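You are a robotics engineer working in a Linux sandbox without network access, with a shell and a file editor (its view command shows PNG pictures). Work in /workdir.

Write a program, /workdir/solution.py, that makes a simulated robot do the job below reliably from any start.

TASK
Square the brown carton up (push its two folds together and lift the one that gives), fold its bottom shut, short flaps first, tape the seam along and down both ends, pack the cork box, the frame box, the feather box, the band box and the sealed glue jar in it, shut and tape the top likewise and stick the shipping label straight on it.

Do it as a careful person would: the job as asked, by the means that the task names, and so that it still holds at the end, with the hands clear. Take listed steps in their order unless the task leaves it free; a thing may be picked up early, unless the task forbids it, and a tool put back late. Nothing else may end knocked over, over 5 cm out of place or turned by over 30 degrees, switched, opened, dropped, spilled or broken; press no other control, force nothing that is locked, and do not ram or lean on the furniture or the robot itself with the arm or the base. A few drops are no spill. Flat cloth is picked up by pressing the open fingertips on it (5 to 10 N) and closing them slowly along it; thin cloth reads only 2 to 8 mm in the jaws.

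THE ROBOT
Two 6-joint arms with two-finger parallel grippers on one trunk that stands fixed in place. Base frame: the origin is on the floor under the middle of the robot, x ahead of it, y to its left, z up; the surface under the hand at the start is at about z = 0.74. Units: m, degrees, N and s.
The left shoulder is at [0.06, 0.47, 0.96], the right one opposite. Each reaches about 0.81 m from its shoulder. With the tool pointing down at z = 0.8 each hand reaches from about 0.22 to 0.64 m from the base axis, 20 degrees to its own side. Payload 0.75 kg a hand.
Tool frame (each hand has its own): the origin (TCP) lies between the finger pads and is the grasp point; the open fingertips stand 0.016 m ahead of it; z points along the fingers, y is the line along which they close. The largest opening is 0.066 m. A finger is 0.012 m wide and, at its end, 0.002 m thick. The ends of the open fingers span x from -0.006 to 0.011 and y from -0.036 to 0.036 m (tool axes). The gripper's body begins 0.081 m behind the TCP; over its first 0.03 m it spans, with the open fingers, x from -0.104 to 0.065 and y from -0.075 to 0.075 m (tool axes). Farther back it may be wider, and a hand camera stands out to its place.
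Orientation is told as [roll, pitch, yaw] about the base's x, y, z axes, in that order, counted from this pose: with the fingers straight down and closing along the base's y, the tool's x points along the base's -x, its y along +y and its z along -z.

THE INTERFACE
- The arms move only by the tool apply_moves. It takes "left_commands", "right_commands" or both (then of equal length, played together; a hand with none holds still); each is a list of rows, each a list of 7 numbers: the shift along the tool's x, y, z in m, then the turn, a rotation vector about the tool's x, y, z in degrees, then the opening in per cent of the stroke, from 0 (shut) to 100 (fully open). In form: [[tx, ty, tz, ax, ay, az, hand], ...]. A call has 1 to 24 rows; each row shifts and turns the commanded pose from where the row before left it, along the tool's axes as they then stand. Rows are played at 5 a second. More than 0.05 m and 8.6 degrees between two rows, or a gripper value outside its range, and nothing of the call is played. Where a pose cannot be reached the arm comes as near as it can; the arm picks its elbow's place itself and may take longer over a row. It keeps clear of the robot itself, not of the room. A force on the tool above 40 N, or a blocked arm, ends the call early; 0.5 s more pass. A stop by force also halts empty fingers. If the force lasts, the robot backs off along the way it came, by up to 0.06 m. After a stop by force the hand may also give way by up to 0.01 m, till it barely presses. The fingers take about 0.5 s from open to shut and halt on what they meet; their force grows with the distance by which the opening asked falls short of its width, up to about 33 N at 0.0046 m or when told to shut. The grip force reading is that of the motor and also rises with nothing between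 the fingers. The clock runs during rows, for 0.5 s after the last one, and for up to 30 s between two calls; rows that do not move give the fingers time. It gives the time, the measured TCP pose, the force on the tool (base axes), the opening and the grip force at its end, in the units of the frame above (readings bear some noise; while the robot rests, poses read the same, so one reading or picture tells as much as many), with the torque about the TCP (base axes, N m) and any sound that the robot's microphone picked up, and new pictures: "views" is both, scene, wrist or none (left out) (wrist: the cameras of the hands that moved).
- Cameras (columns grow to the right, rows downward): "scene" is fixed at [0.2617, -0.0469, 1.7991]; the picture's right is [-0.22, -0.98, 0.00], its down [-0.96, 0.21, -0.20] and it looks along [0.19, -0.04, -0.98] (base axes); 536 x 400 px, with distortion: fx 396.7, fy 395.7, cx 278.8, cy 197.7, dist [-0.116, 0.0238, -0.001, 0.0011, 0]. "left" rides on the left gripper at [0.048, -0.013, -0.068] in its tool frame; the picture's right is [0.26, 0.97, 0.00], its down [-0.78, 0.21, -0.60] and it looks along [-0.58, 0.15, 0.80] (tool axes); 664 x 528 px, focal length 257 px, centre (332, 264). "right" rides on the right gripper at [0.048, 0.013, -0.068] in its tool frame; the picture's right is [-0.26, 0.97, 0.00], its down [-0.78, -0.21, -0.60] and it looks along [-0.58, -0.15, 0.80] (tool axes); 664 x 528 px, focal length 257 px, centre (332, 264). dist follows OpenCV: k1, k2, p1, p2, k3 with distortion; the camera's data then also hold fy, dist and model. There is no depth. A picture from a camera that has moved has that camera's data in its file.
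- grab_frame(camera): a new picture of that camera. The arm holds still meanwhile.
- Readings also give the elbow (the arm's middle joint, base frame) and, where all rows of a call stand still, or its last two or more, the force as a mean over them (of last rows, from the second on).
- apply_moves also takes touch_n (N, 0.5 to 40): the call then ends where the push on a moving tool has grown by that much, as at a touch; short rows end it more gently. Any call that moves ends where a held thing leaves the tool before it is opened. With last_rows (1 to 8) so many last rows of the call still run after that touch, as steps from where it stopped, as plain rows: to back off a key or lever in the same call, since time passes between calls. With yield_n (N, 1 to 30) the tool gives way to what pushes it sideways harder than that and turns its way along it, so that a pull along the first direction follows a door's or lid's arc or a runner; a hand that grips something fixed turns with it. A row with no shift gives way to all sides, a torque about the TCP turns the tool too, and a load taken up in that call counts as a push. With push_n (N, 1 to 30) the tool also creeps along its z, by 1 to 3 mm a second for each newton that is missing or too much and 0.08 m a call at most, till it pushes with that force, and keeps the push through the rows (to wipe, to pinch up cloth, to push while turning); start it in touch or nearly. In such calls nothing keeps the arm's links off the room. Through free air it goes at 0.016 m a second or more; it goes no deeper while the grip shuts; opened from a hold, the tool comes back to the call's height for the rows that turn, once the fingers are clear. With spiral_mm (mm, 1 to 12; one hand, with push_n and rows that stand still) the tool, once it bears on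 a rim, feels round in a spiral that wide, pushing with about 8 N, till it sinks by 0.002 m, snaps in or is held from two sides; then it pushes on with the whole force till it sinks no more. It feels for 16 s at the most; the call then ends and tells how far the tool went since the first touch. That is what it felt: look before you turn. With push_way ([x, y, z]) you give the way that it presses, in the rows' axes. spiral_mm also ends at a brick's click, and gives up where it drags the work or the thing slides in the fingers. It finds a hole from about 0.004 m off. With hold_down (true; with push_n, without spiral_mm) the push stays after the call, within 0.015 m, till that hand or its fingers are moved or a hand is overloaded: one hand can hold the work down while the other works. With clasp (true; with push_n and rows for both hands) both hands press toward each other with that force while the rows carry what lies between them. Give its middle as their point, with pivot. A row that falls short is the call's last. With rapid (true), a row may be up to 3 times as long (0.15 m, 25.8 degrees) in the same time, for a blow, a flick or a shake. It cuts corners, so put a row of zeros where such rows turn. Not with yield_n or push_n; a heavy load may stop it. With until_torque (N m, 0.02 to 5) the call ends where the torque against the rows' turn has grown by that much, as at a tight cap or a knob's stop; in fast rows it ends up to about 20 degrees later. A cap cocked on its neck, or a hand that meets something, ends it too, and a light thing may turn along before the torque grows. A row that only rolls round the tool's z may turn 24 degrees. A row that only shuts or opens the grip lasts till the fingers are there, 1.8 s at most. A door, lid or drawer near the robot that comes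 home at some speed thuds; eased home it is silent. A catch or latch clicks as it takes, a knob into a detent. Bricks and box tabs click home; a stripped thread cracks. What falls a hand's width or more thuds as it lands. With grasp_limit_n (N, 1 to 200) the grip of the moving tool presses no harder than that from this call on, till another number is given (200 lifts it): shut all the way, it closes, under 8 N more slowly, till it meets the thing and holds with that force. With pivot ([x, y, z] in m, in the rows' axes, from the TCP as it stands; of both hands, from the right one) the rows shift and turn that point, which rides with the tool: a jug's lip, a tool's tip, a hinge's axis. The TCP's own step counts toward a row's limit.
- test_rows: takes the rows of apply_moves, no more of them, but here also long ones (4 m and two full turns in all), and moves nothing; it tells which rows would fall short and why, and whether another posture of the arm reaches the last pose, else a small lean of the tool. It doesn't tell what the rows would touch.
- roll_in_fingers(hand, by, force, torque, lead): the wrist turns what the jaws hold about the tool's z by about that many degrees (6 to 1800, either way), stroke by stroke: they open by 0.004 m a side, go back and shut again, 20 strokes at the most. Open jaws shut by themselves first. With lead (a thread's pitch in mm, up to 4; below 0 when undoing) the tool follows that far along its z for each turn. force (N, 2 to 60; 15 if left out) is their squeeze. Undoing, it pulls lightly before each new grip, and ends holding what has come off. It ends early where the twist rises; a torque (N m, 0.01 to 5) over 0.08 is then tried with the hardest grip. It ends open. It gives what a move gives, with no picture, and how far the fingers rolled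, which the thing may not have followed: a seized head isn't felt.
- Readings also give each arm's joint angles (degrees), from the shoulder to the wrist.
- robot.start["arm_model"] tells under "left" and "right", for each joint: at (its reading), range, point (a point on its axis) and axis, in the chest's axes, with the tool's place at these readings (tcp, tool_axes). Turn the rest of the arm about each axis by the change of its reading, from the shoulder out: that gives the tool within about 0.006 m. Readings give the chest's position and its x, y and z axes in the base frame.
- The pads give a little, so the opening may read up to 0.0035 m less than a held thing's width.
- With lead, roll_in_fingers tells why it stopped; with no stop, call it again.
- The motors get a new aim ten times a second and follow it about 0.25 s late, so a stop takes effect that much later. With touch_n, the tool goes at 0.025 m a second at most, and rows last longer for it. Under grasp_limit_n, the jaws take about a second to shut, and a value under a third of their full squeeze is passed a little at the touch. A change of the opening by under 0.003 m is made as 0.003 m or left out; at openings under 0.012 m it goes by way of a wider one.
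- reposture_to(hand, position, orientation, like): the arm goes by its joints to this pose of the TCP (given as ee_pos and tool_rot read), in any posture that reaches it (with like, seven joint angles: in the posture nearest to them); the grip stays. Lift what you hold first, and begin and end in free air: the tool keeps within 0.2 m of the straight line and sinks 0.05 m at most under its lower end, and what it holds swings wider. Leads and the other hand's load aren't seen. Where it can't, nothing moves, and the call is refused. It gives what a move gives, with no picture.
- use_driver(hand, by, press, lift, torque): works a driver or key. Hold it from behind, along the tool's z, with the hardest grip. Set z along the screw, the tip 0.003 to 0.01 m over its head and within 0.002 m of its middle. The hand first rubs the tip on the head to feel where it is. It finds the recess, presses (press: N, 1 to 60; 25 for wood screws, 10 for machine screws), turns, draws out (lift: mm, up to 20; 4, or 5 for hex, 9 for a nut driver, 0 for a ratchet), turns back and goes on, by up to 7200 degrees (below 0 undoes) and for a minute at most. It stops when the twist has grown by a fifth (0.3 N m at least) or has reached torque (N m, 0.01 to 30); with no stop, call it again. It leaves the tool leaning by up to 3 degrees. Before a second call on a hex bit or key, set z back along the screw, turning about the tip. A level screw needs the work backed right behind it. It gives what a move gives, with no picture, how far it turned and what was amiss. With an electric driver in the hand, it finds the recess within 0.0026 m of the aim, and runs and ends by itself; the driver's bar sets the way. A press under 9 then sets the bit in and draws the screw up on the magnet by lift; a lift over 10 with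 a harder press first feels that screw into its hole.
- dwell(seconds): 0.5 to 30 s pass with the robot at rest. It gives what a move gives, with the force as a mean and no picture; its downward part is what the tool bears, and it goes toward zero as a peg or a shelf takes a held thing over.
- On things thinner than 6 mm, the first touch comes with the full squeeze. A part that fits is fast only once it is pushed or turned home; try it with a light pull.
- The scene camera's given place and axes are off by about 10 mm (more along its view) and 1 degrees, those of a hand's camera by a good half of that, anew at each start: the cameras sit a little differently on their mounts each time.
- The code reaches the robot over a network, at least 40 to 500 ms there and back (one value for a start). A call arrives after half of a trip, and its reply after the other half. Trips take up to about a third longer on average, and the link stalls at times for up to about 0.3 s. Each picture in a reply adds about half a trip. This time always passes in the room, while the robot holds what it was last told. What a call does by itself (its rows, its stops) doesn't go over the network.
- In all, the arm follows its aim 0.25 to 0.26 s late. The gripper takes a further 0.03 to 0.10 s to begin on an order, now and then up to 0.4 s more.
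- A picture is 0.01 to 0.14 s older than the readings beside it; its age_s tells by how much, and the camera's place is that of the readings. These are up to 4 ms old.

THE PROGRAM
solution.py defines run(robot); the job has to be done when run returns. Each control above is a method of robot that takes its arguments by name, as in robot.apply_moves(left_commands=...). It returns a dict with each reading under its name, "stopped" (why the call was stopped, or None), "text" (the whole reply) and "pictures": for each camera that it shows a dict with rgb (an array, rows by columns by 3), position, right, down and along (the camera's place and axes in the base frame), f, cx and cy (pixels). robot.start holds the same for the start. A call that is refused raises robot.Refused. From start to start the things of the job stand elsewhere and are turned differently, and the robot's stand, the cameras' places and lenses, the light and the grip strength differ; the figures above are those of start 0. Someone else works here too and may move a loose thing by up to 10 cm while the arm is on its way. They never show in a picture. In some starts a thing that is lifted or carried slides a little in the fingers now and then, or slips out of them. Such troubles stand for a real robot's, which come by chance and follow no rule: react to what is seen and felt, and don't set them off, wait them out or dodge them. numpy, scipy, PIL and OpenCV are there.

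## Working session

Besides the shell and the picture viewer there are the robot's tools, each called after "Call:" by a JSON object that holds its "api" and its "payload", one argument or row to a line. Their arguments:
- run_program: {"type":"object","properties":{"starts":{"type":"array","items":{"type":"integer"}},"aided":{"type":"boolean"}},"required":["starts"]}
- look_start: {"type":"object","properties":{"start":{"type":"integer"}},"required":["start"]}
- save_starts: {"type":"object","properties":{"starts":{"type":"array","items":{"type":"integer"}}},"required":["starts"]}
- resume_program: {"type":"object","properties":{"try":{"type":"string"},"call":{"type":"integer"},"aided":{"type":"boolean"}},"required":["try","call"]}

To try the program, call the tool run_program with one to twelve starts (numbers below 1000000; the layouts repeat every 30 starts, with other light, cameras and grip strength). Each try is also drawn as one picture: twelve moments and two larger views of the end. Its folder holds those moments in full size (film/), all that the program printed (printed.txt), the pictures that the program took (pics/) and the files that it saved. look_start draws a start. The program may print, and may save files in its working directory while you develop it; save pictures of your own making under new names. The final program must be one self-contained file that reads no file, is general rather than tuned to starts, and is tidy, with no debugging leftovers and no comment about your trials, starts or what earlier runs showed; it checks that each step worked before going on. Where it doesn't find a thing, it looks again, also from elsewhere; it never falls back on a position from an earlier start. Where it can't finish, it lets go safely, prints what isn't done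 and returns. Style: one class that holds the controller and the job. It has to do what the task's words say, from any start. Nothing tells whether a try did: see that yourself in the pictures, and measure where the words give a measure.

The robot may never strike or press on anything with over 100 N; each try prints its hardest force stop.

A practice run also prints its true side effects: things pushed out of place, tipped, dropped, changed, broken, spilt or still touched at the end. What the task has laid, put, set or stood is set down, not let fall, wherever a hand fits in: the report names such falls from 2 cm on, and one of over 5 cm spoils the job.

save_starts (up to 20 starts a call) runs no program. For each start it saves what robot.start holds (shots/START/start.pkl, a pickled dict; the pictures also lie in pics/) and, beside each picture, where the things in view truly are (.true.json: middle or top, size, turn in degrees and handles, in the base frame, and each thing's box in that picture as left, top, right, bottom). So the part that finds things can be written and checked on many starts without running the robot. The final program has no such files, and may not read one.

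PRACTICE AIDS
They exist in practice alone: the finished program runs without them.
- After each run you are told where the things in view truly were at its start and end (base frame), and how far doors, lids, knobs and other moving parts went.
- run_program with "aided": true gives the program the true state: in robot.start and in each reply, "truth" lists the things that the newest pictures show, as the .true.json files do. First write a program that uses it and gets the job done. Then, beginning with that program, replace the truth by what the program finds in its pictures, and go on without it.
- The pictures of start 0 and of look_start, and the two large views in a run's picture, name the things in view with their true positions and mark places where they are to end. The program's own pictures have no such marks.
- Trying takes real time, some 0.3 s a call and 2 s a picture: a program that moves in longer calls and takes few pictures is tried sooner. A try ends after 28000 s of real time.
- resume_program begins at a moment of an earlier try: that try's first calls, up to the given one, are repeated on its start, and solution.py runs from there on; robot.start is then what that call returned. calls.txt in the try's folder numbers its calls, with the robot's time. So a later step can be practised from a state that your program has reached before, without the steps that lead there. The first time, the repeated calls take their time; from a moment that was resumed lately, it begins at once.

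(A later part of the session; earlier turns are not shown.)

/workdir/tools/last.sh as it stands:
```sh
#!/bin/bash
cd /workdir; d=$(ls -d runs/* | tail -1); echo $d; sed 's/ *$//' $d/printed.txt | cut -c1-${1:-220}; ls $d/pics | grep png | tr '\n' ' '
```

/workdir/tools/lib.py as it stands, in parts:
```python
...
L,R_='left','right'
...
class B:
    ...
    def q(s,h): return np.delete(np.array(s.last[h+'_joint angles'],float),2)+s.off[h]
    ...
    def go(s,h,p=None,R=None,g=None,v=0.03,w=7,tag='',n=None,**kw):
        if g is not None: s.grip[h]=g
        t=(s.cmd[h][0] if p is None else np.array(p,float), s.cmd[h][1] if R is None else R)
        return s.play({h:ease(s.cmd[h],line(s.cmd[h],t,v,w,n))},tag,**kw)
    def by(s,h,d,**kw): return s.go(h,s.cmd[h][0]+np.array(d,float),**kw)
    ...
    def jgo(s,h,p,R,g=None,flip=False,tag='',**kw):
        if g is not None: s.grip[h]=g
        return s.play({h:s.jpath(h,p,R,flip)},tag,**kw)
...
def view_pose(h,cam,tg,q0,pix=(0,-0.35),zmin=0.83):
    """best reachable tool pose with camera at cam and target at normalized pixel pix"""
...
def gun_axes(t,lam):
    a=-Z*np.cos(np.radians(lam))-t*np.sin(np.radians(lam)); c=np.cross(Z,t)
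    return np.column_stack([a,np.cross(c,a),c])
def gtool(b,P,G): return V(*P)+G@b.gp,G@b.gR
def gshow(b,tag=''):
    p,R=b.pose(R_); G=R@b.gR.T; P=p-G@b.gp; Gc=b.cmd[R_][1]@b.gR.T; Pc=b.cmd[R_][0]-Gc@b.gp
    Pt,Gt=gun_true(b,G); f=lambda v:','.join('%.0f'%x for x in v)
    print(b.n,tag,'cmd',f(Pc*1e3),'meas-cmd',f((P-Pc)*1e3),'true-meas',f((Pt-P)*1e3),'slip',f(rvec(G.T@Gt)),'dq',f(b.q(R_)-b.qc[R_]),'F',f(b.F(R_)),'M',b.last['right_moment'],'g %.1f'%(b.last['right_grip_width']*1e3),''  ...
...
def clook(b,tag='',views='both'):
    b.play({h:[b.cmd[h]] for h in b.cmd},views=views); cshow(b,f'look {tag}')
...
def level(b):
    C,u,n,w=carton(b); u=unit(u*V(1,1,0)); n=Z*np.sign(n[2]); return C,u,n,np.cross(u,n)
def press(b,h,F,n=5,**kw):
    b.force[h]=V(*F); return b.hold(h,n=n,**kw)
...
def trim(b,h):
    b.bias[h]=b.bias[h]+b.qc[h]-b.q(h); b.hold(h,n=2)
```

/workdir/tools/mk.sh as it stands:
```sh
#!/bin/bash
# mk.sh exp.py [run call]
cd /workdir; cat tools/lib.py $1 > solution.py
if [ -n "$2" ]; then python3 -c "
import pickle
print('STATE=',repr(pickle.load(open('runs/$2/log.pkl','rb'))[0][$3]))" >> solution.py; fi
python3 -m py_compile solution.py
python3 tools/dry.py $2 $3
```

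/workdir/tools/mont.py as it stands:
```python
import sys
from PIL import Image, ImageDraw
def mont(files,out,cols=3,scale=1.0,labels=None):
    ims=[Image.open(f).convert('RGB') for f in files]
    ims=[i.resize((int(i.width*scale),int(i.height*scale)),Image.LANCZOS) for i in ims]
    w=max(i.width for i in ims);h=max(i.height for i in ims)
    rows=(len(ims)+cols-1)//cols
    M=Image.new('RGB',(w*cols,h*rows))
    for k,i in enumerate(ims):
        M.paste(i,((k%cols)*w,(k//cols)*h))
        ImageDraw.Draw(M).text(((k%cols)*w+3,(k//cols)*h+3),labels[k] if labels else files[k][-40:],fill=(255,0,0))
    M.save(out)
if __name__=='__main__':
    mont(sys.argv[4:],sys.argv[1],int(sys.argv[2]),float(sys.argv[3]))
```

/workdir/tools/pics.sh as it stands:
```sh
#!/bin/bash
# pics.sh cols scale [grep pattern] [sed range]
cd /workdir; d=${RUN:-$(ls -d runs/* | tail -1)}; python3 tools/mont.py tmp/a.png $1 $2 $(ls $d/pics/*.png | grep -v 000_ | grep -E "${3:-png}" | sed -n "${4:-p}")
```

View /workdir/tmp/a.png

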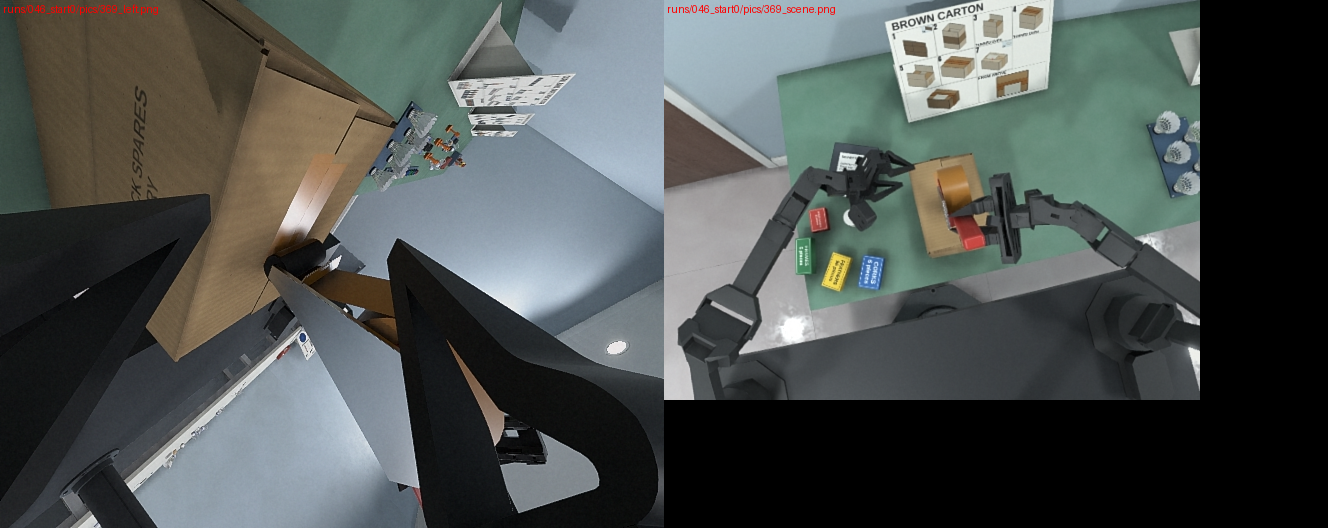

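```bash
cd /workdir; cat > exp/e30.py <<'E'
def main(b):
    b.verbose=False
    C,u,n,w=level(b); T=C+0.0523*Z
    def at(s,z,lam): return gtool(b,T+s*u+z*Z,gun_axes(u,lam))
    b.jgo(L,*view_pose(L,T+0.19*u-0.15*w+0.05*Z,T+0.11*u,b.q(L),zmin=0.85,pix=(0,-0.55)),flip=None)
    b.go(R_,*at(0.105,0.0125,30),v=0.006); gshow(b); clook(b)
    press(b,R_,-8*Z); gshow(b); press(b,R_,0*Z); gshow(b); clook(b)
    for s,z in ((0.115,0.0125),(0.122,0.005),(0.122,-0.005),(0.122,-0.015),(0.122,-0.03)): b.go(R_,*at(s,z,50),v=0.004,w=3); gshow(b); clook(b)
E
tools/mk.sh exp/e30.py 046_start0 303
```

```text
DRY ERR clearance 304 (np.float64(-0.018), 'hands')
DRY ERR RuntimeError('unreachable  right row 12 [ 0.2084 -0.1019  1.0901] [ 68.7502 -25.273  134.7164 -85.8868   1.4    220.2199]') [171, 340, 141, 99]
```

```bash
cd /workdir; cat > exp/e30.py <<'E'
def main(b):
    b.verbose=False
    C,u,n,w=level(b); T=C+0.0523*Z
    def at(s,z,lam): return gtool(b,T+s*u+z*Z,gun_axes(u,lam))
    b.jgo(L,*view_pose(L,T+0.15*u-0.19*w+0.04*Z,T+0.11*u,b.q(L),zmin=0.85,pix=(0,-0.55)),flip=None)
    b.go(R_,*at(0.105,0.0125,20),v=0.006); gshow(b); clook(b)
    press(b,R_,-8*Z); gshow(b); press(b,R_,0*Z); gshow(b); clook(b)
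    for s,z in ((0.125,0.0125),(0.14,0.0125),(0.15,0.0125),(0.15,-0.015),(0.145,-0.04),(0.14,-0.06)): b.go(R_,*at(s,z,15),v=0.004,w=3); gshow(b); clook(b)
E
tools/mk.sh exp/e30.py 046_start0 303
```

```text
DRY ERR clearance 304 (np.float64(-0.003), 'hands')
```

Call:
{"api": "resume_program", "payload": {
  "try": "046_start0",
  "call": 303,
  "aided": true
}}

```text
start 0: the program ran to its end; ended at 632 s after 18 calls; force stops 0; side effects: order gun is still touched; picture: runs/047_start0/film.png
truly, at the start (base frame, m): brown carton middle [0.39, -0.174, 0.742], turned -68.0 degrees; cork box middle [0.325, 0.031, 0.753], turned 174.0 degrees; brown carton inside top [0.348, -0.191, 0.818], turned -68.0 degrees; frame box middle [0.448, 0.032, 0.76], turned 171.0 degrees; feather box middle [0.336, 0.216, 0.755], turned 150.0 degrees; band box middle [0.481, 0.24, 0.754], turned 179.0 degrees; sealed glue jar middle [0.467, 0.149, 0.759], turned -27.0 degrees; shipping label middle [0.568, 0.125, 0.815], turned -110.0 degrees; brown carton left bottom flap middle [0.3, -0.178, 0.748], turned to 0.0 degrees (shut 90.0, open 0.0); brown carton left wall middle [0.378, -0.146, 0.748], turned to 2.0 degrees (shut 90.0, open 0.0); brown carton front bottom flap middle [0.307, -0.208, 0.742], turned to 0.0 degrees (shut 90.0, open 0.0); brown carton left top flap middle [0.457, -0.115, 0.748], turned to 0.0 degrees (shut 90.0, open 0.0); brown carton front top flap middle [0.472, -0.141, 0.742], turned to 0.0 degrees (shut 90.0, open 0.0); brown carton back bottom flap middle [0.363, -0.347, 0.751], turned to 0.0 degrees (shut 90.0, open 0.0); brown carton back wall middle [0.446, -0.313, 0.751], turned to 178.0 degrees (shut 90.0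, open 0.0); label feeder middle [0.593, 0.116, 0.777], turned -110.0 degrees
truly, at the end (base frame, m): brown carton middle [0.434, -0.028, 0.866], turned -178.0 degrees; cork box middle [0.315, 0.128, 0.753], turned 159.0 degrees; brown carton inside top [0.436, -0.104, 0.911], turned -178.0 degrees; frame box middle [0.393, 0.291, 0.76], turned 172.0 degrees; feather box middle [0.336, 0.216, 0.755], turned 150.0 degrees; band box middle [0.481, 0.24, 0.754], turned 179.0 degrees; sealed glue jar middle [0.467, 0.149, 0.759], turned -27.0 degrees; shipping label middle [0.568, 0.125, 0.815], turned -110.0 degrees; red tape gun middle [0.295, -0.104, 1.014], turned 3.0 degrees; brown carton right bottom flap middle [0.364, -0.108, 0.913], turned to 90.8 degrees (shut 90.0, open 0.0); brown carton right wall middle [0.326, -0.108, 0.866], turned to 87.4 degrees (shut 90.0, open 0.0); brown carton front bottom flap middle [0.435, -0.066, 0.917], turned to 90.4 degrees (shut 90.0, open 0.0); brown carton back bottom flap middle [0.431, -0.143, 0.917], turned to 90.2 degrees (shut 90.0, open 0.0); brown carton right top flap middle [0.326, -0.107, 0.782], turned to 0.4 degrees (shut 90.0, open 0.0); brown carton left bottom flap middle [0.501, -0.101, 0.911], turned to 93.7 degrees (shut 90.0, open 0.0); brown carton left wall middle [0.539, -0.101, 0.866], turned to 87.4 degrees (shut 90.0, open 0.0)
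truly, parts that move: brown carton left bottom flap turns from 90 (shut) to 0 (open) degrees: 0 at the start, 0 to 93.7 on the way, 93.7 at the end; brown carton left wall turns from 90 (shut) to 0 (open) degrees: 2 at the start, 2 to 87.5 on the way, 87.4 at the end; brown carton front bottom flap turns from 90 (shut) to 0 (open) degrees: 0 at the start, 0 to 90.4 on the way, 90.4 at the end; brown carton left top flap turns from 90 (shut) to 0 (open) degrees: 0 at the start, 0 to 0 on the way, 0 at the end; brown carton front top flap turns from 90 (shut) to 0 (open) degrees: 0 at the start, 0 to 2.8 on the way, 0.7 at the end; brown carton back bottom flap turns from 90 (shut) to 0 (open) degrees: 0 at the start, 0 to 90.3 on the way, 90.2 at the end; brown carton back wall turns from 90 (shut) to 0 (open) degrees: 178 at the start, 92.5 to 178 on the way, 92.6 at the end; brown carton right bottom flap turns from 90 (shut) to 0 (open) degrees: 90.3 at the start, 90.3 to 90.8 on the way, 90.8 at the end
```

```bash
cd /workdir; tools/last.sh 170 | head -40; tools/pics.sh 4 0.6 'left'
```

```text
runs/047_start0
NOTE 305 ['heard: rip, rip, rip']
305  cmd 324,-110,933 meas-cmd -0,-4,-6 true-meas 14,-2,6 slip -0,-1,5 dq 0,0,0,-1,0,1 F 5,3,7 M [0.06, -0.37, 0.2] g 22.2
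306 look  C 429,-108,868 yaw -179 nz -90 sq 87 lb=94 fb=90 bb=90 rb=91 FL 5,-6,-3 FR 6,3,7
307  cmd 324,-110,933 meas-cmd -3,1,-4 true-meas 9,0,5 slip 0,0,3 dq 0,0,0,0,0,-0 F -0,-1,-5 M [-0.1, 0.1, 0.15] g 21.8
308  cmd 324,-110,933 meas-cmd -0,3,3 true-meas 1,-2,3 slip -1,-0,1 dq 0,0,-1,0,0,0 F 2,-0,-8 M [0.0, 0.31, 0.11] g 21.5
309 look  C 429,-108,868 yaw -179 nz -90 sq 87 lb=94 fb=90 bb=90 rb=91 FL 4,-6,-3 FR 1,1,-8
310  cmd 304,-111,933 meas-cmd 1,2,1 true-meas 1,-1,3 slip 0,-0,1 dq 0,0,-0,-0,0,-0 F -5,-4,-7 M [0.15, 0.1, -0.16] g 21.5
311 look  C 429,-108,868 yaw -179 nz -90 sq 87 lb=94 fb=90 bb=90 rb=91 FL 5,-6,-2 FR -4,-4,-8
312  cmd 289,-111,933 meas-cmd -0,4,5 true-meas 0,-2,2 slip -1,-0,0 dq 0,0,-1,0,0,-0 F 6,4,-2 M [-0.06, 0.33, 0.12] g 21.5
313 look  C 429,-108,868 yaw -179 nz -90 sq 87 lb=94 fb=90 bb=90 rb=91 FL 5,-6,-3 FR 7,5,-3
314  cmd 279,-111,933 meas-cmd 1,2,3 true-meas 0,-1,3 slip -1,-0,0 dq -0,0,-0,0,0,-0 F 6,5,-2 M [-0.04, 0.34, 0.19] g 21.5
315 look  C 429,-108,868 yaw -179 nz -90 sq 87 lb=94 fb=90 bb=90 rb=91 FL 4,-5,-3 FR 5,6,-2
316  cmd 279,-111,906 meas-cmd -0,6,3 true-meas 1,-0,2 slip 2,-0,0 dq 0,0,-0,1,-0,-1 F 2,-0,-0 M [-0.08, 0.25, 0.2] g 21.5
317 look  C 429,-108,868 yaw -179 nz -90 sq 87 lb=94 fb=90 bb=90 rb=91 FL 4,-7,-3 FR 1,-1,0
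318  cmd 284,-111,881 meas-cmd 1,5,4 true-meas -2,1,2 slip 2,-0,-0 dq -0,0,-1,1,0,-0 F 0,0,-1 M [0.01, 0.23, 0.22] g 21.5
319 look  C 429,-108,868 yaw -179 nz -90 sq 87 lb=94 fb=90 bb=90 rb=91 FL 4,-6,-3 FR 0,1,-1
320  cmd 289,-111,861 meas-cmd -0,7,5 true-meas -0,-0,2 slip 1,-0,0 dq 0,0,-1,1,0,-0 F -0,1,1 M [-0.04, 0.27, 0.18] g 21.5
321 look  C 437,-107,868 yaw -178 nz -90 sq 87 lb=94 fb=90 bb=90 rb=91 FL 4,-6,-2 FR -0,-0,-0

371_left.png 371_right.png 371_scene.png 374_left.png 374_right.png 374_scene.png 377_left.png 377_right.png 377_scene.png 379_left.png 379_right.png 379_scene.png 381_left.png 381_right.png 381_scene.png 383_left.png 383_right.png 383_scene.png 385_left.png 385_right.png 385_scene.png 387_left.png 387_right.png 387_scene.png 389_left.png 389_right.png 389_scene.png 
```

View /workdir/tmp/a.png

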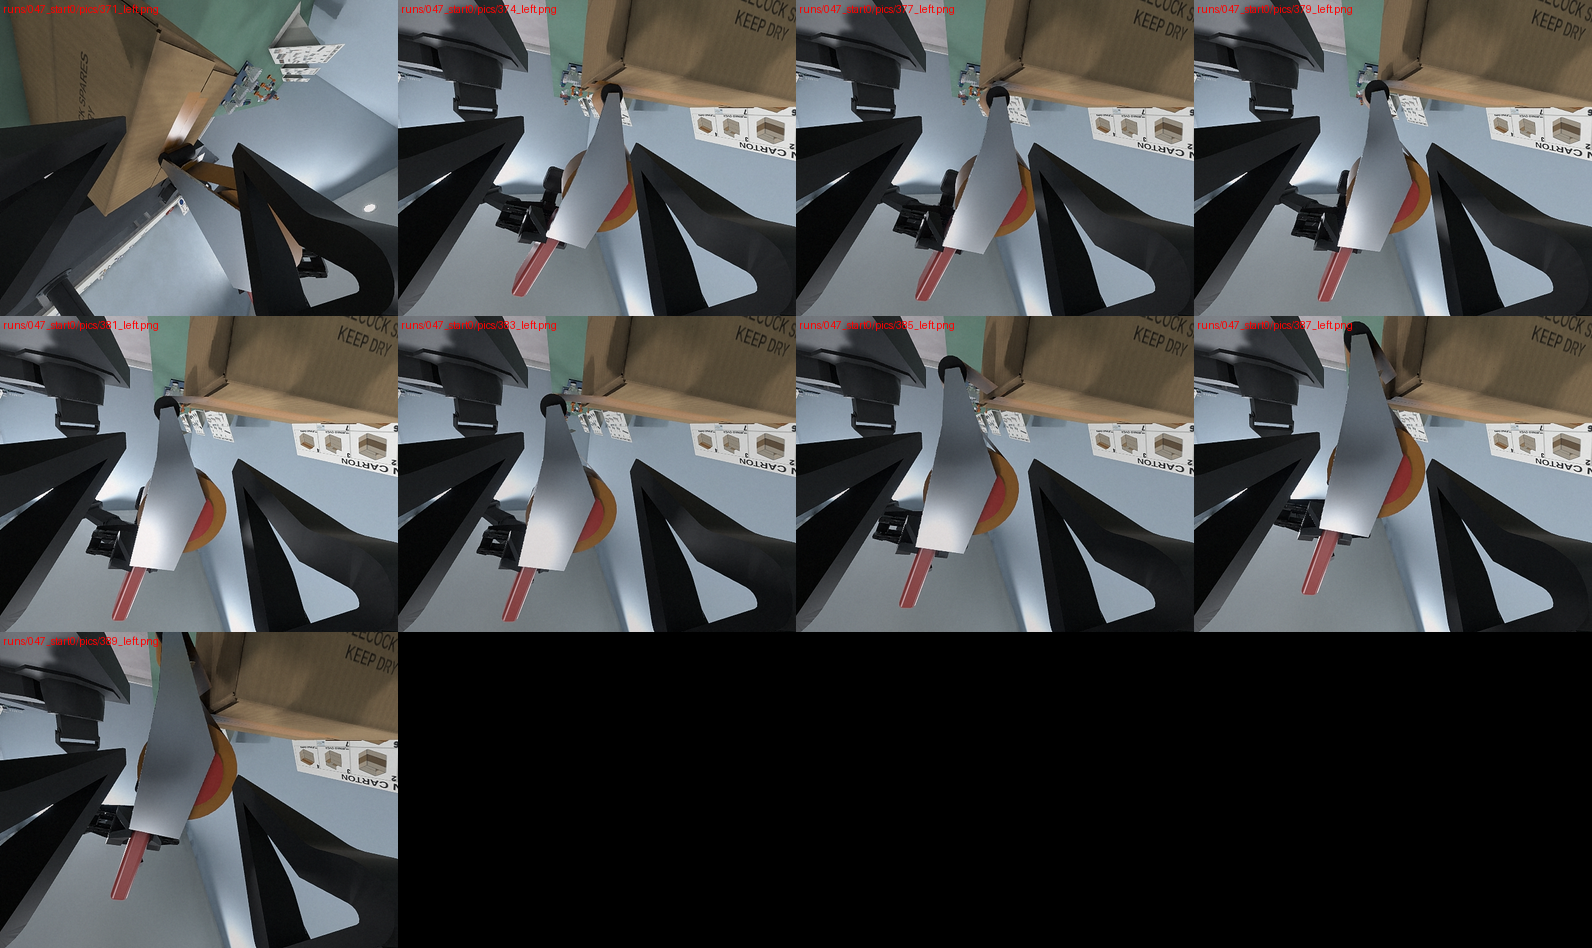

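```bash
cd /workdir; cat > exp/e31.py <<'E'
def main(b):
    b.verbose=False
    C,u,n,w=level(b); T=C+0.0523*Z
    def at(s,z,lam): return gtool(b,T+s*u+z*Z,gun_axes(u,lam))
    for s,z,l in ((0.145,-0.02,0),(0.14,-0.02,-10),(0.14,-0.015,-25),(0.15,-0.005,-40),(0.18,0.01,-40),(0.21,0.04,-30),(0.21,0.1,-10)): b.go(R_,*at(s,z,l),v=0.005,w=3); gshow(b); clook(b,views='wrist')
E
tools/mk.sh exp/e31.py 047_start0 317
```

```text
(no output)
```

Call:
{"api": "resume_program", "payload": {
  "try": "047_start0",
  "call": 317,
  "aided": true
}}

```text
start 0: the program ran to its end; ended at 654 s after 14 calls; force stops 0; side effects: order gun is still touched; picture: runs/048_start0/film.png
truly, at the start (base frame, m): brown carton middle [0.39, -0.174, 0.742], turned -68.0 degrees; cork box middle [0.325, 0.031, 0.753], turned 174.0 degrees; brown carton inside top [0.348, -0.191, 0.818], turned -68.0 degrees; frame box middle [0.448, 0.032, 0.76], turned 171.0 degrees; feather box middle [0.336, 0.216, 0.755], turned 150.0 degrees; band box middle [0.481, 0.24, 0.754], turned 179.0 degrees; sealed glue jar middle [0.467, 0.149, 0.759], turned -27.0 degrees; shipping label middle [0.568, 0.125, 0.815], turned -110.0 degrees; brown carton left bottom flap middle [0.3, -0.178, 0.748], turned to 0.0 degrees (shut 90.0, open 0.0); brown carton left wall middle [0.378, -0.146, 0.748], turned to 2.0 degrees (shut 90.0, open 0.0); brown carton front bottom flap middle [0.307, -0.208, 0.742], turned to 0.0 degrees (shut 90.0, open 0.0); brown carton left top flap middle [0.457, -0.115, 0.748], turned to 0.0 degrees (shut 90.0, open 0.0); brown carton front top flap middle [0.472, -0.141, 0.742], turned to 0.0 degrees (shut 90.0, open 0.0); brown carton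 back bottom flap middle [0.363, -0.347, 0.751], turned to 0.0 degrees (shut 90.0, open 0.0); brown carton back wall middle [0.446, -0.313, 0.751], turned to 178.0 degrees (shut 90.0, open 0.0); label feeder middle [0.593, 0.116, 0.777], turned -110.0 degrees
truly, at the end (base frame, m): brown carton middle [0.427, -0.028, 0.866], turned -179.0 degrees; cork box middle [0.315, 0.128, 0.753], turned 159.0 degrees; brown carton inside top [0.429, -0.105, 0.911], turned -179.0 degrees; frame box middle [0.393, 0.291, 0.76], turned 172.0 degrees; feather box middle [0.336, 0.216, 0.755], turned 150.0 degrees; band box middle [0.481, 0.24, 0.754], turned 179.0 degrees; sealed glue jar middle [0.467, 0.149, 0.759], turned -27.0 degrees; shipping label middle [0.568, 0.125, 0.815], turned -110.0 degrees; red tape gun middle [0.289, -0.11, 1.154], turned -169.0 degrees; brown carton right bottom flap middle [0.357, -0.108, 0.913], turned to 90.7 degrees (shut 90.0, open 0.0); brown carton right wall middle [0.319, -0.107, 0.866], turned to 87.4 degrees (shut 90.0, open 0.0); brown carton front bottom flap middle [0.428, -0.066, 0.917], turned to 90.4 degrees (shut 90.0, open 0.0); brown carton back bottom flap middle [0.423, -0.143, 0.917], turned to 90.1 degrees (shut 90.0, open 0.0); brown carton right top flap middle [0.319, -0.107, 0.782], turned to 0.4 degrees (shut 90.0, open 0.0); brown carton left bottom flap middle [0.494, -0.102, 0.911], turned to 93.7 degrees (shut 90.0, open 0.0); brown carton left wall middle [0.533, -0.102, 0.866], turned to 87.4 degrees (shut 90.0, open 0.0)
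truly, parts that move: brown carton left bottom flap turns from 90 (shut) to 0 (open) degrees: 0 at the start, 0 to 93.7 on the way, 93.7 at the end; brown carton left wall turns from 90 (shut) to 0 (open) degrees: 2 at the start, 2 to 87.4 on the way, 87.4 at the end; brown carton front bottom flap turns from 90 (shut) to 0 (open) degrees: 0 at the start, 0 to 90.4 on the way, 90.4 at the end; brown carton left top flap turns from 90 (shut) to 0 (open) degrees: 0 at the start, 0 to 0 on the way, 0 at the end; brown carton front top flap turns from 90 (shut) to 0 (open) degrees: 0 at the start, 0 to 0.8 on the way, 0.8 at the end; brown carton back bottom flap turns from 90 (shut) to 0 (open) degrees: 0 at the start, 0 to 90.2 on the way, 90.1 at the end; brown carton back wall turns from 90 (shut) to 0 (open) degrees: 178 at the start, 92.6 to 178 on the way, 92.6 at the end; brown carton right bottom flap turns from 90 (shut) to 0 (open) degrees: 90.7 at the start, 90.7 to 90.8 on the way, 90.7 at the end
```

```bash
cd /workdir; tools/last.sh 170 | head -40; tools/pics.sh 4 0.6 'left'
```

```text
runs/048_start0
318  cmd 284,-111,901 meas-cmd 3,2,3 true-meas -0,-1,3 slip -1,-0,0 dq -0,0,-1,0,0,-0 F -5,-2,-6 M [-0.01, -0.1, -0.14] g 21.5
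319 look  C 429,-108,868 yaw -179 nz -90 sq 87 lb=94 fb=90 bb=90 rb=91 FL 5,-6,-3 FR -6,-4,-7
320  cmd 289,-111,901 meas-cmd -0,1,2 true-meas 1,0,3 slip 1,-0,0 dq 0,0,-1,-0,0,0 F -7,-3,-7 M [0.04, -0.05, -0.16] g 21.5
321 look  C 429,-108,868 yaw -179 nz -90 sq 87 lb=94 fb=90 bb=90 rb=91 FL 4,-6,-3 FR -7,-3,-6
NOTE 322 ['heard: snap']
322  cmd 289,-111,906 meas-cmd -2,1,2 true-meas 2,-2,3 slip -1,-1,0 dq 0,0,-0,0,0,0 F -9,-3,-4 M [0.0, 0.02, -0.12] g 21.5
323 look  C 430,-108,868 yaw -179 nz -90 sq 87 lb=94 fb=90 bb=90 rb=91 FL 4,-6,-3 FR -7,-3,-5
324  cmd 279,-111,916 meas-cmd 3,6,13 true-meas 1,-7,4 slip -0,-2,-0 dq -0,-1,-1,1,0,0 F -6,-2,4 M [-0.12, -0.02, -0.15] g 21.5
325 look  C 430,-107,868 yaw -179 nz -90 sq 87 lb=94 fb=90 bb=90 rb=91 FL 6,-6,-4 FR -7,-1,4
326  cmd 249,-112,931 meas-cmd 4,3,-1 true-meas 1,-7,4 slip 1,-3,-0 dq -0,1,-1,0,0,-0 F 9,4,-4 M [0.14, 0.01, 0.13] g 21.5
327 look  C 430,-107,868 yaw -179 nz -90 sq 87 lb=94 fb=90 bb=90 rb=91 FL 4,-6,-4 FR 10,3,-4
328  cmd 219,-112,961 meas-cmd 3,-0,-1 true-meas 2,-5,4 slip 1,-2,-0 dq -0,1,-1,-0,0,-0 F 7,4,-4 M [0.12, 0.03, 0.09] g 21.5
329 look  C 430,-107,868 yaw -179 nz -90 sq 87 lb=94 fb=90 bb=90 rb=91 FL 4,-6,-2 FR 8,4,-4
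330  cmd 219,-112,1021 meas-cmd 1,1,2 true-meas -1,-9,4 slip -1,-2,-0 dq -0,0,-0,0,0,-0 F 1,0,-8 M [0.0, 0.16, 0.15] g 21.5
331 look  C 430,-107,868 yaw -179 nz -90 sq 87 lb=94 fb=90 bb=90 rb=91 FL 5,-6,-4 FR 1,-0,-8

387_left.png 387_right.png 387_scene.png 389_left.png 389_right.png 391_left.png 391_right.png 393_left.png 393_right.png 395_left.png 395_right.png 397_left.png 397_right.png 399_left.png 399_right.png 401_left.png 401_right.png 
```

View /workdir/tmp/a.png

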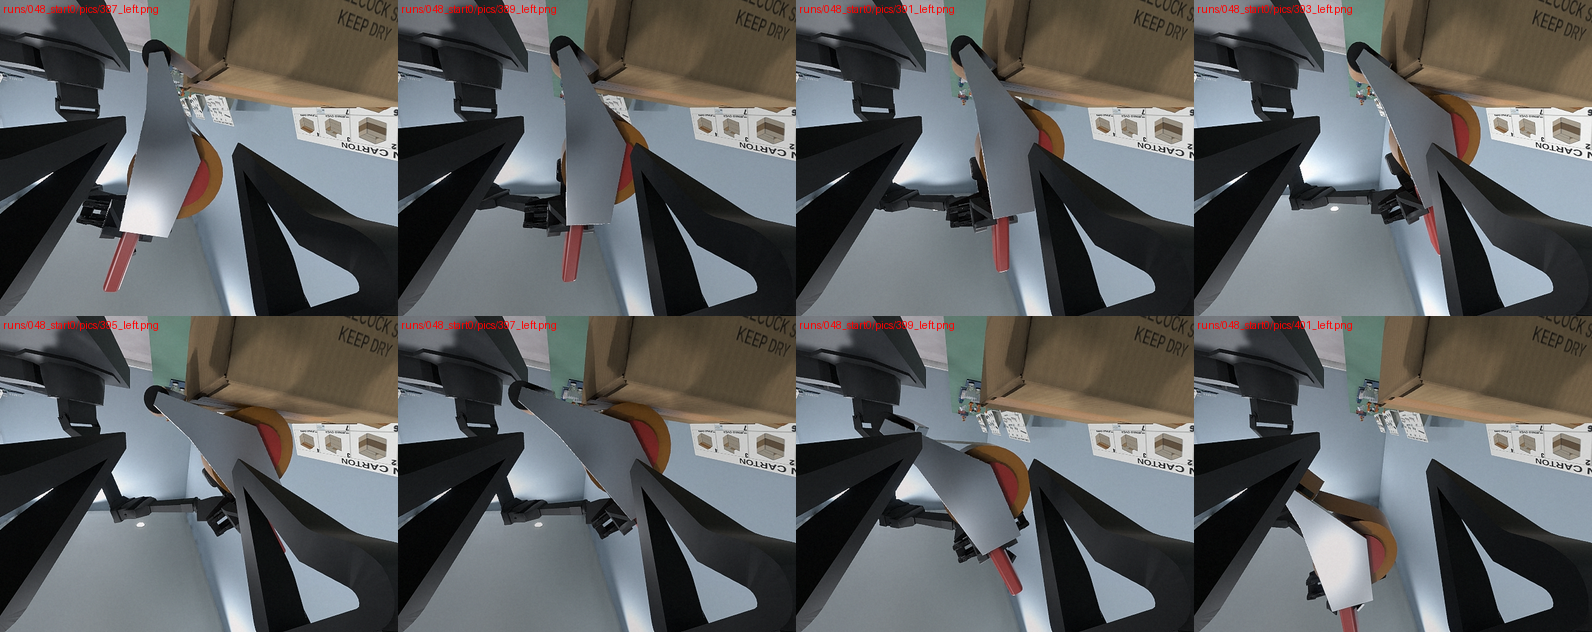

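```bash
cd /workdir; cat > exp/e32.py <<'E'
def main(b):
    b.verbose=False
    C,u,n,w=level(b); T=C+0.0523*Z
    def at(s,z,lam): return gtool(b,T+s*u+z*Z,gun_axes(u,lam))
    for s,z,l in ((0.17,0.0125,0),(0.19,0.0125,-10),(0.21,0.0125,-15),(0.225,0.02,-15),(0.24,0.03,-15),(0.24,0.1,-15)): b.go(R_,*at(s,z,l),v=0.005,w=3); gshow(b); clook(b,views='wrist')
    b.by(R_,0.2*w-0.15*u)
    b.jgo(L,*view_pose(L,T+0.2*u-0.07*w+0.05*Z,T+0.11*u,b.q(L),zmin=0.86,pix=(0,-0.55)),flip=None); clook(b)
E
tools/mk.sh exp/e32.py 047_start0 315
```

```text
(no output)
```

Call:
{"api": "resume_program", "payload": {
  "try": "047_start0",
  "call": 315,
  "aided": true
}}

```text
start 0: the program ran to its end; ended at 649 s after 15 calls; force stops 0; side effects: order carton right bottom is still touched; order gun is still touched; picture: runs/049_start0/film.png
truly, at the start (base frame, m): brown carton middle [0.39, -0.174, 0.742], turned -68.0 degrees; cork box middle [0.325, 0.031, 0.753], turned 174.0 degrees; brown carton inside top [0.348, -0.191, 0.818], turned -68.0 degrees; frame box middle [0.448, 0.032, 0.76], turned 171.0 degrees; feather box middle [0.336, 0.216, 0.755], turned 150.0 degrees; band box middle [0.481, 0.24, 0.754], turned 179.0 degrees; sealed glue jar middle [0.467, 0.149, 0.759], turned -27.0 degrees; shipping label middle [0.568, 0.125, 0.815], turned -110.0 degrees; brown carton left bottom flap middle [0.3, -0.178, 0.748], turned to 0.0 degrees (shut 90.0, open 0.0); brown carton left wall middle [0.378, -0.146, 0.748], turned to 2.0 degrees (shut 90.0, open 0.0); brown carton front bottom flap middle [0.307, -0.208, 0.742], turned to 0.0 degrees (shut 90.0, open 0.0); brown carton left top flap middle [0.457, -0.115, 0.748],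 turned to 0.0 degrees (shut 90.0, open 0.0); brown carton front top flap middle [0.472, -0.141, 0.742], turned to 0.0 degrees (shut 90.0, open 0.0); brown carton back bottom flap middle [0.363, -0.347, 0.751], turned to 0.0 degrees (shut 90.0, open 0.0); brown carton back wall middle [0.446, -0.313, 0.751], turned to 178.0 degrees (shut 90.0, open 0.0); label feeder middle [0.593, 0.116, 0.777], turned -110.0 degrees
truly, at the end (base frame, m): brown carton middle [0.415, -0.03, 0.875], turned -176.0 degrees; cork box middle [0.315, 0.128, 0.753], turned 159.0 degrees; brown carton inside top [0.416, -0.107, 0.92], turned -176.0 degrees; frame box middle [0.393, 0.291, 0.76], turned 172.0 degrees; feather box middle [0.336, 0.216, 0.755], turned 150.0 degrees; band box middle [0.481, 0.24, 0.754], turned 179.0 degrees; sealed glue jar middle [0.467, 0.149, 0.759], turned -27.0 degrees; shipping label middle [0.568, 0.125, 0.815], turned -110.0 degrees; red tape gun middle [0.425, -0.307, 1.143], turned -177.0 degrees; brown carton right bottom flap middle [0.345, -0.113, 0.915], turned to 90.0 degrees (shut 90.0, open 0.0); brown carton right wall middle [0.311, -0.115, 0.865], turned to 87.4 degrees (shut 90.0, open 0.0); brown carton front bottom flap middle [0.413, -0.068, 0.925], turned to 90.3 degrees (shut 90.0, open 0.0); brown carton back bottom flap middle [0.412, -0.146, 0.925], turned to 90.2 degrees (shut 90.0, open 0.0); brown carton right top flap middle [0.319, -0.114, 0.781], turned to 0.4 degrees (shut 90.0, open 0.0); brown carton left bottom flap middle [0.481, -0.1, 0.925], turned to 93.7 degrees (shut 90.0, open 0.0); brown carton back wall middle [0.419, -0.184, 0.875], turned to 92.6 degrees (shut 90.0, open 0.0)
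truly, parts that move: brown carton left bottom flap turns from 90 (shut) to 0 (open) degrees: 0 at the start, 0 to 93.7 on the way, 93.7 at the end; brown carton left wall turns from 90 (shut) to 0 (open) degrees: 2 at the start, 2 to 87.4 on the way, 87.4 at the end; brown carton front bottom flap turns from 90 (shut) to 0 (open) degrees: 0 at the start, 0 to 90.4 on the way, 90.3 at the end; brown carton left top flap turns from 90 (shut) to 0 (open) degrees: 0 at the start, 0 to 0 on the way, 0 at the end; brown carton front top flap turns from 90 (shut) to 0 (open) degrees: 0 at the start, 0 to 0.8 on the way, 0.8 at the end; brown carton back bottom flap turns from 90 (shut) to 0 (open) degrees: 0 at the start, 0 to 90.2 on the way, 90.2 at the end; brown carton back wall turns from 90 (shut) to 0 (open) degrees: 178 at the start, 92.6 to 178 on the way, 92.6 at the end; brown carton right bottom flap turns from 90 (shut) to 0 (open) degrees: 90.7 at the start, 90 to 90.8 on the way, 90 at the end
```

```bash
cd /workdir; tools/last.sh 100 | grep -v look | head -40; tools/pics.sh 4 0.6 'left'
```

```text
runs/049_start0
316  cmd 259,-111,933 meas-cmd -0,3,2 true-meas -0,-0,2 slip 2,-0,-0 dq 0,0,-1,0,0,-0 F -5,-2,-7 M [
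318  cmd 239,-112,933 meas-cmd 1,1,2 true-meas 2,7,3 slip 7,1,0 dq 0,0,-1,-0,1,0 F -6,-3,-8 M [0.02,
NOTE 320 ['heard: snap']
320  cmd 219,-112,933 meas-cmd 2,0,2 true-meas 2,1,4 slip 0,0,1 dq -0,0,-1,-0,0,0 F 0,-0,-2 M [-0.02
322  cmd 204,-112,941 meas-cmd 2,2,2 true-meas 3,1,3 slip 1,0,1 dq 0,0,-1,-0,0,-0 F 7,4,-2 M [0.04, 
324  cmd 189,-113,951 meas-cmd 2,1,2 true-meas 0,-0,4 slip 1,0,0 dq 0,0,-1,-0,0,-0 F 7,4,-2 M [0.0, 
326  cmd 189,-113,1021 meas-cmd -1,-0,0 true-meas 1,1,4 slip 1,0,0 dq 0,-0,-0,0,0,-0 F -5,-3,-8 M [0

385_left.png 385_right.png 385_scene.png 387_left.png 387_right.png 389_left.png 389_right.png 391_left.png 391_right.png 393_left.png 393_right.png 395_left.png 395_right.png 397_left.png 397_right.png 400_left.png 400_right.png 400_scene.png 
```

View /workdir/tmp/a.png

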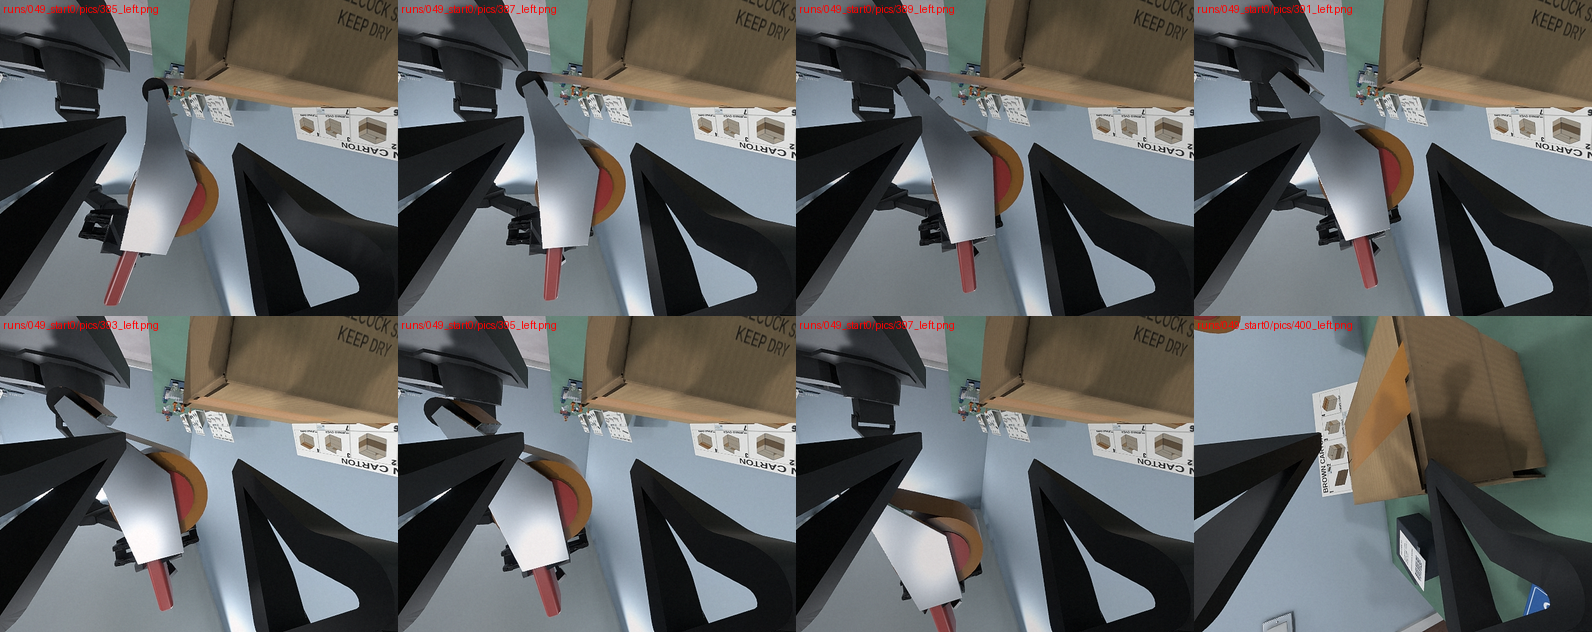

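```bash
cd /workdir
cat > exp/e33.py <<'E'
def main(b):
    b.verbose=False
    C,u,n,w=level(b); T=C+0.0523*Z
    def at(s,z,lam): return gtool(b,T+s*u+z*Z,gun_axes(u,lam))
    b.go(R_,*at(0,0.06,10)); 
    b.jgo(L,*view_pose(L,T+0.2*u-0.12*w+0.09*Z,T+0.11*u,b.q(L),zmin=0.86,pix=(0,-0.55)),flip=None); clook(b,views='wrist')
    b.by(L,-0.08*w)
    b.jgo(L,*view_pose(L,T-0.17*u-0.17*w+0.06*Z,T-0.1*u,b.q(L),zmin=0.85,pix=(0,-0.55)),flip=None)
    b.go(R_,*at(-0.13,0.025,22)); b.go(R_,*at(-0.13,-0.005,14)); b.go(R_,*at(-0.128,-0.035,5)); trim(b,R_)
    for s,z,l in ((-0.118,-0.035,3),(-0.11,-0.035,1),(-0.1,-0.035,-1),(-0.08,-0.035,-5)): b.go(R_,*at(s,z,l),v=0.003,w=3); gshow(b); clook(b,views='wrist')
E
tools/mk.sh exp/e33.py 048_start0 331
```

```text
DRY ERR clearance 336 (np.float64(-0.04), 'hands')
```

```bash
cd /workdir; V=1 tools/mk.sh exp/e33.py 048_start0 331 | cut -c1-100; sed -i 's/b.by(L,-0.08\*w)/b.by(L,-0.2*w+0.05*Z); p,R=view_pose(L,T-0.17*u-0.17*w+0.06*Z,T-0.1*u,b.q(L),zmin=0.85,pix=(0,-0.55)); b.jgo(L,p-0.15*w+0.08*Z,R,flip=None); b.go(L,p,R)/; /b.jgo(L,\*view_pose(L,T-0.17/d' exp/e33.py; tools/mk.sh exp/e33.py 048_start0 331
```

```text
DRY 334 look  C 430,-107,868 yaw -179 nz -90 sq 87 lb=94 fb=90 bb=90 rb=91 FL 5,-6,-4 FR 1,-0,-8
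DRY ERR clearance 336 (np.float64(-0.04), 'hands')
DRY 341  cmd 548,-104,886 meas-cmd -0,1,0 true-meas -328,-17,141 slip -1,-2,-13 dq -0,0,0,0,0,0 F 1,
DRY 342 look  C 430,-107,868 yaw -179 nz -90 sq 87 lb=94 fb=90 bb=90 rb=91 FL 5,-6,-4 FR 1,-0,-8
DRY 343  cmd 540,-105,886 meas-cmd -1,1,1 true-meas -320,-17,141 slip -1,-2,-11 dq 0,0,0,0,0,0 F 1,-
DRY 344 look  C 430,-107,868 yaw -179 nz -90 sq 87 lb=94 fb=90 bb=90 rb=91 FL 5,-6,-4 FR 1,-0,-8
DRY 345  cmd 530,-105,886 meas-cmd -1,2,1 true-meas -309,-17,141 slip -1,-2,-9 dq 0,0,0,0,0,0 F 1,-0
DRY 346 look  C 430,-107,868 yaw -179 nz -90 sq 87 lb=94 fb=90 bb=90 rb=91 FL 5,-6,-4 FR 1,-0,-8
DRY 347  cmd 510,-105,886 meas-cmd -5,0,-4 true-meas -285,-16,145 slip -1,-2,-4 dq -0,0,1,0,0,0 F 1,
DRY 348 look  C 430,-107,868 yaw -179 nz -90 sq 87 lb=94 fb=90 bb=90 rb=91 FL 5,-6,-4 FR 1,-0,-8
DRY 
DRY 
```

Call:
{"api": "resume_program", "payload": {
  "try": "048_start0",
  "call": 331,
  "aided": true
}}

```text
start 0: the program ran to its end; ended at 684 s after 18 calls; force stops 0; side effects: order gun is still touched; picture: runs/050_start0/film.png
truly, at the start (base frame, m): brown carton middle [0.39, -0.174, 0.742], turned -68.0 degrees; cork box middle [0.325, 0.031, 0.753], turned 174.0 degrees; brown carton inside top [0.348, -0.191, 0.818], turned -68.0 degrees; frame box middle [0.448, 0.032, 0.76], turned 171.0 degrees; feather box middle [0.336, 0.216, 0.755], turned 150.0 degrees; band box middle [0.481, 0.24, 0.754], turned 179.0 degrees; sealed glue jar middle [0.467, 0.149, 0.759], turned -27.0 degrees; shipping label middle [0.568, 0.125, 0.815], turned -110.0 degrees; brown carton left bottom flap middle [0.3, -0.178, 0.748], turned to 0.0 degrees (shut 90.0, open 0.0); brown carton left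 wall middle [0.378, -0.146, 0.748], turned to 2.0 degrees (shut 90.0, open 0.0); brown carton front bottom flap middle [0.307, -0.208, 0.742], turned to 0.0 degrees (shut 90.0, open 0.0); brown carton left top flap middle [0.457, -0.115, 0.748], turned to 0.0 degrees (shut 90.0, open 0.0); brown carton front top flap middle [0.472, -0.141, 0.742], turned to 0.0 degrees (shut 90.0, open 0.0); brown carton back bottom flap middle [0.363, -0.347, 0.751], turned to 0.0 degrees (shut 90.0, open 0.0); brown carton back wall middle [0.446, -0.313, 0.751], turned to 178.0 degrees (shut 90.0, open 0.0); label feeder middle [0.593, 0.116, 0.777], turned -110.0 degrees
truly, at the end (base frame, m): brown carton middle [0.384, -0.028, 0.866], turned -177.0 degrees; cork box middle [0.315, 0.128, 0.753], turned 159.0 degrees; brown carton inside top [0.388, -0.105, 0.911], turned -177.0 degrees; frame box middle [0.393, 0.291, 0.76], turned 172.0 degrees; feather box middle [0.336, 0.216, 0.755], turned 150.0 degrees; band box middle [0.481, 0.24, 0.754], turned 179.0 degrees; sealed glue jar middle [0.467, 0.149, 0.759], turned -27.0 degrees; shipping label middle [0.568, 0.125, 0.815], turned -110.0 degrees; red tape gun middle [0.567, -0.102, 1.019], turned -163.0 degrees; brown carton left bottom flap middle [0.453, -0.1, 0.911], turned to 93.6 degrees (shut 90.0, open 0.0); brown carton left wall middle [0.492, -0.099, 0.866], turned to 87.4 degrees (shut 90.0, open 0.0); brown carton front bottom flap middle [0.386, -0.066, 0.917], turned to 90.4 degrees (shut 90.0, open 0.0); brown carton left top flap middle [0.492, -0.099, 0.782], turned to -0.7 degrees (shut 90.0, open 0.0); label feeder middle [0.593, 0.116, 0.777], turned -110.0 degrees; brown carton back bottom flap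 middle [0.384, -0.144, 0.917], turned to 90.1 degrees (shut 90.0, open 0.0); brown carton front top flap middle [0.384, -0.029, 0.778], turned to 0.8 degrees (shut 90.0, open 0.0)
truly, parts that move: brown carton left bottom flap turns from 90 (shut) to 0 (open) degrees: 0 at the start, 0 to 93.7 on the way, 93.6 at the end; brown carton left wall turns from 90 (shut) to 0 (open) degrees: 2 at the start, 2 to 87.4 on the way, 87.4 at the end; brown carton front bottom flap turns from 90 (shut) to 0 (open) degrees: 0 at the start, 0 to 90.4 on the way, 90.4 at the end; brown carton left top flap turns from 90 (shut) to 0 (open) degrees: 0 at the start, -0.7 to 0 on the way, -0.7 at the end; brown carton front top flap turns from 90 (shut) to 0 (open) degrees: 0 at the start, 0 to 0.8 on the way, 0.8 at the end; brown carton back bottom flap turns from 90 (shut) to 0 (open) degrees: 0 at the start, 0 to 90.2 on the way, 90.1 at the end; brown carton back wall turns from 90 (shut) to 0 (open) degrees: 178 at the start, 92.6 to 178 on the way, 92.6 at the end; brown carton right bottom flap turns from 90 (shut) to 0 (open) degrees: 90.8 at the start, 90.7 to 90.8 on the way, 90.7 at the end
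```

```bash
cd /workdir; tools/last.sh 150 | head -40; tools/pics.sh 3 0.75 'left' '2,$p'
```

```text
runs/050_start0
334 look  C 430,-107,868 yaw -179 nz -90 sq 87 lb=94 fb=90 bb=90 rb=91 FL -1,8,0 FR -7,-4,-7
342  cmd 548,-104,886 meas-cmd 3,-0,-1 true-meas -1,-2,2 slip 2,-1,-0 dq -0,0,-0,0,-0,-0 F -10,-3,-6 M [0.01, -0.08, -0.15] g 21.5
343 look  C 430,-107,868 yaw -179 nz -90 sq 87 lb=94 fb=90 bb=90 FL -14,8,0 FR -9,-4,-6
344  cmd 540,-105,886 meas-cmd 3,-0,-0 true-meas -4,-2,2 slip 2,-1,-1 dq -0,-0,1,0,-1,-1 F -6,-2,-5 M [-0.01, -0.14, -0.18] g 21.5
345 look  C 423,-107,868 yaw -178 nz -90 sq 87 lb=94 fb=90 bb=90 FL -14,8,0 FR -6,-2,-4
346  cmd 530,-105,886 meas-cmd 1,-0,0 true-meas -1,-1,2 slip 3,-1,-0 dq -0,0,-0,0,0,-0 F -12,-4,-7 M [0.01, -0.14, -0.17] g 21.5
347 look  C 411,-107,868 yaw -178 nz -90 sq 87 lb=94 fb=90 bb=90 FL -14,8,0 FR -12,-4,-6
348  cmd 510,-105,886 meas-cmd 0,-1,-2 true-meas -1,1,3 slip 3,-1,-0 dq -0,0,0,0,0,-1 F -7,-3,-5 M [0.0, -0.14, -0.16] g 21.5
349 look  C 390,-108,868 yaw -177 nz -90 sq 87 lb=94 fb=90 bb=90 FL -13,8,1 FR -8,-3,-5

403_left.png 403_right.png 407_left.png 407_right.png 416_left.png 416_right.png 418_left.png 418_right.png 420_left.png 420_right.png 422_left.png 422_right.png 
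```

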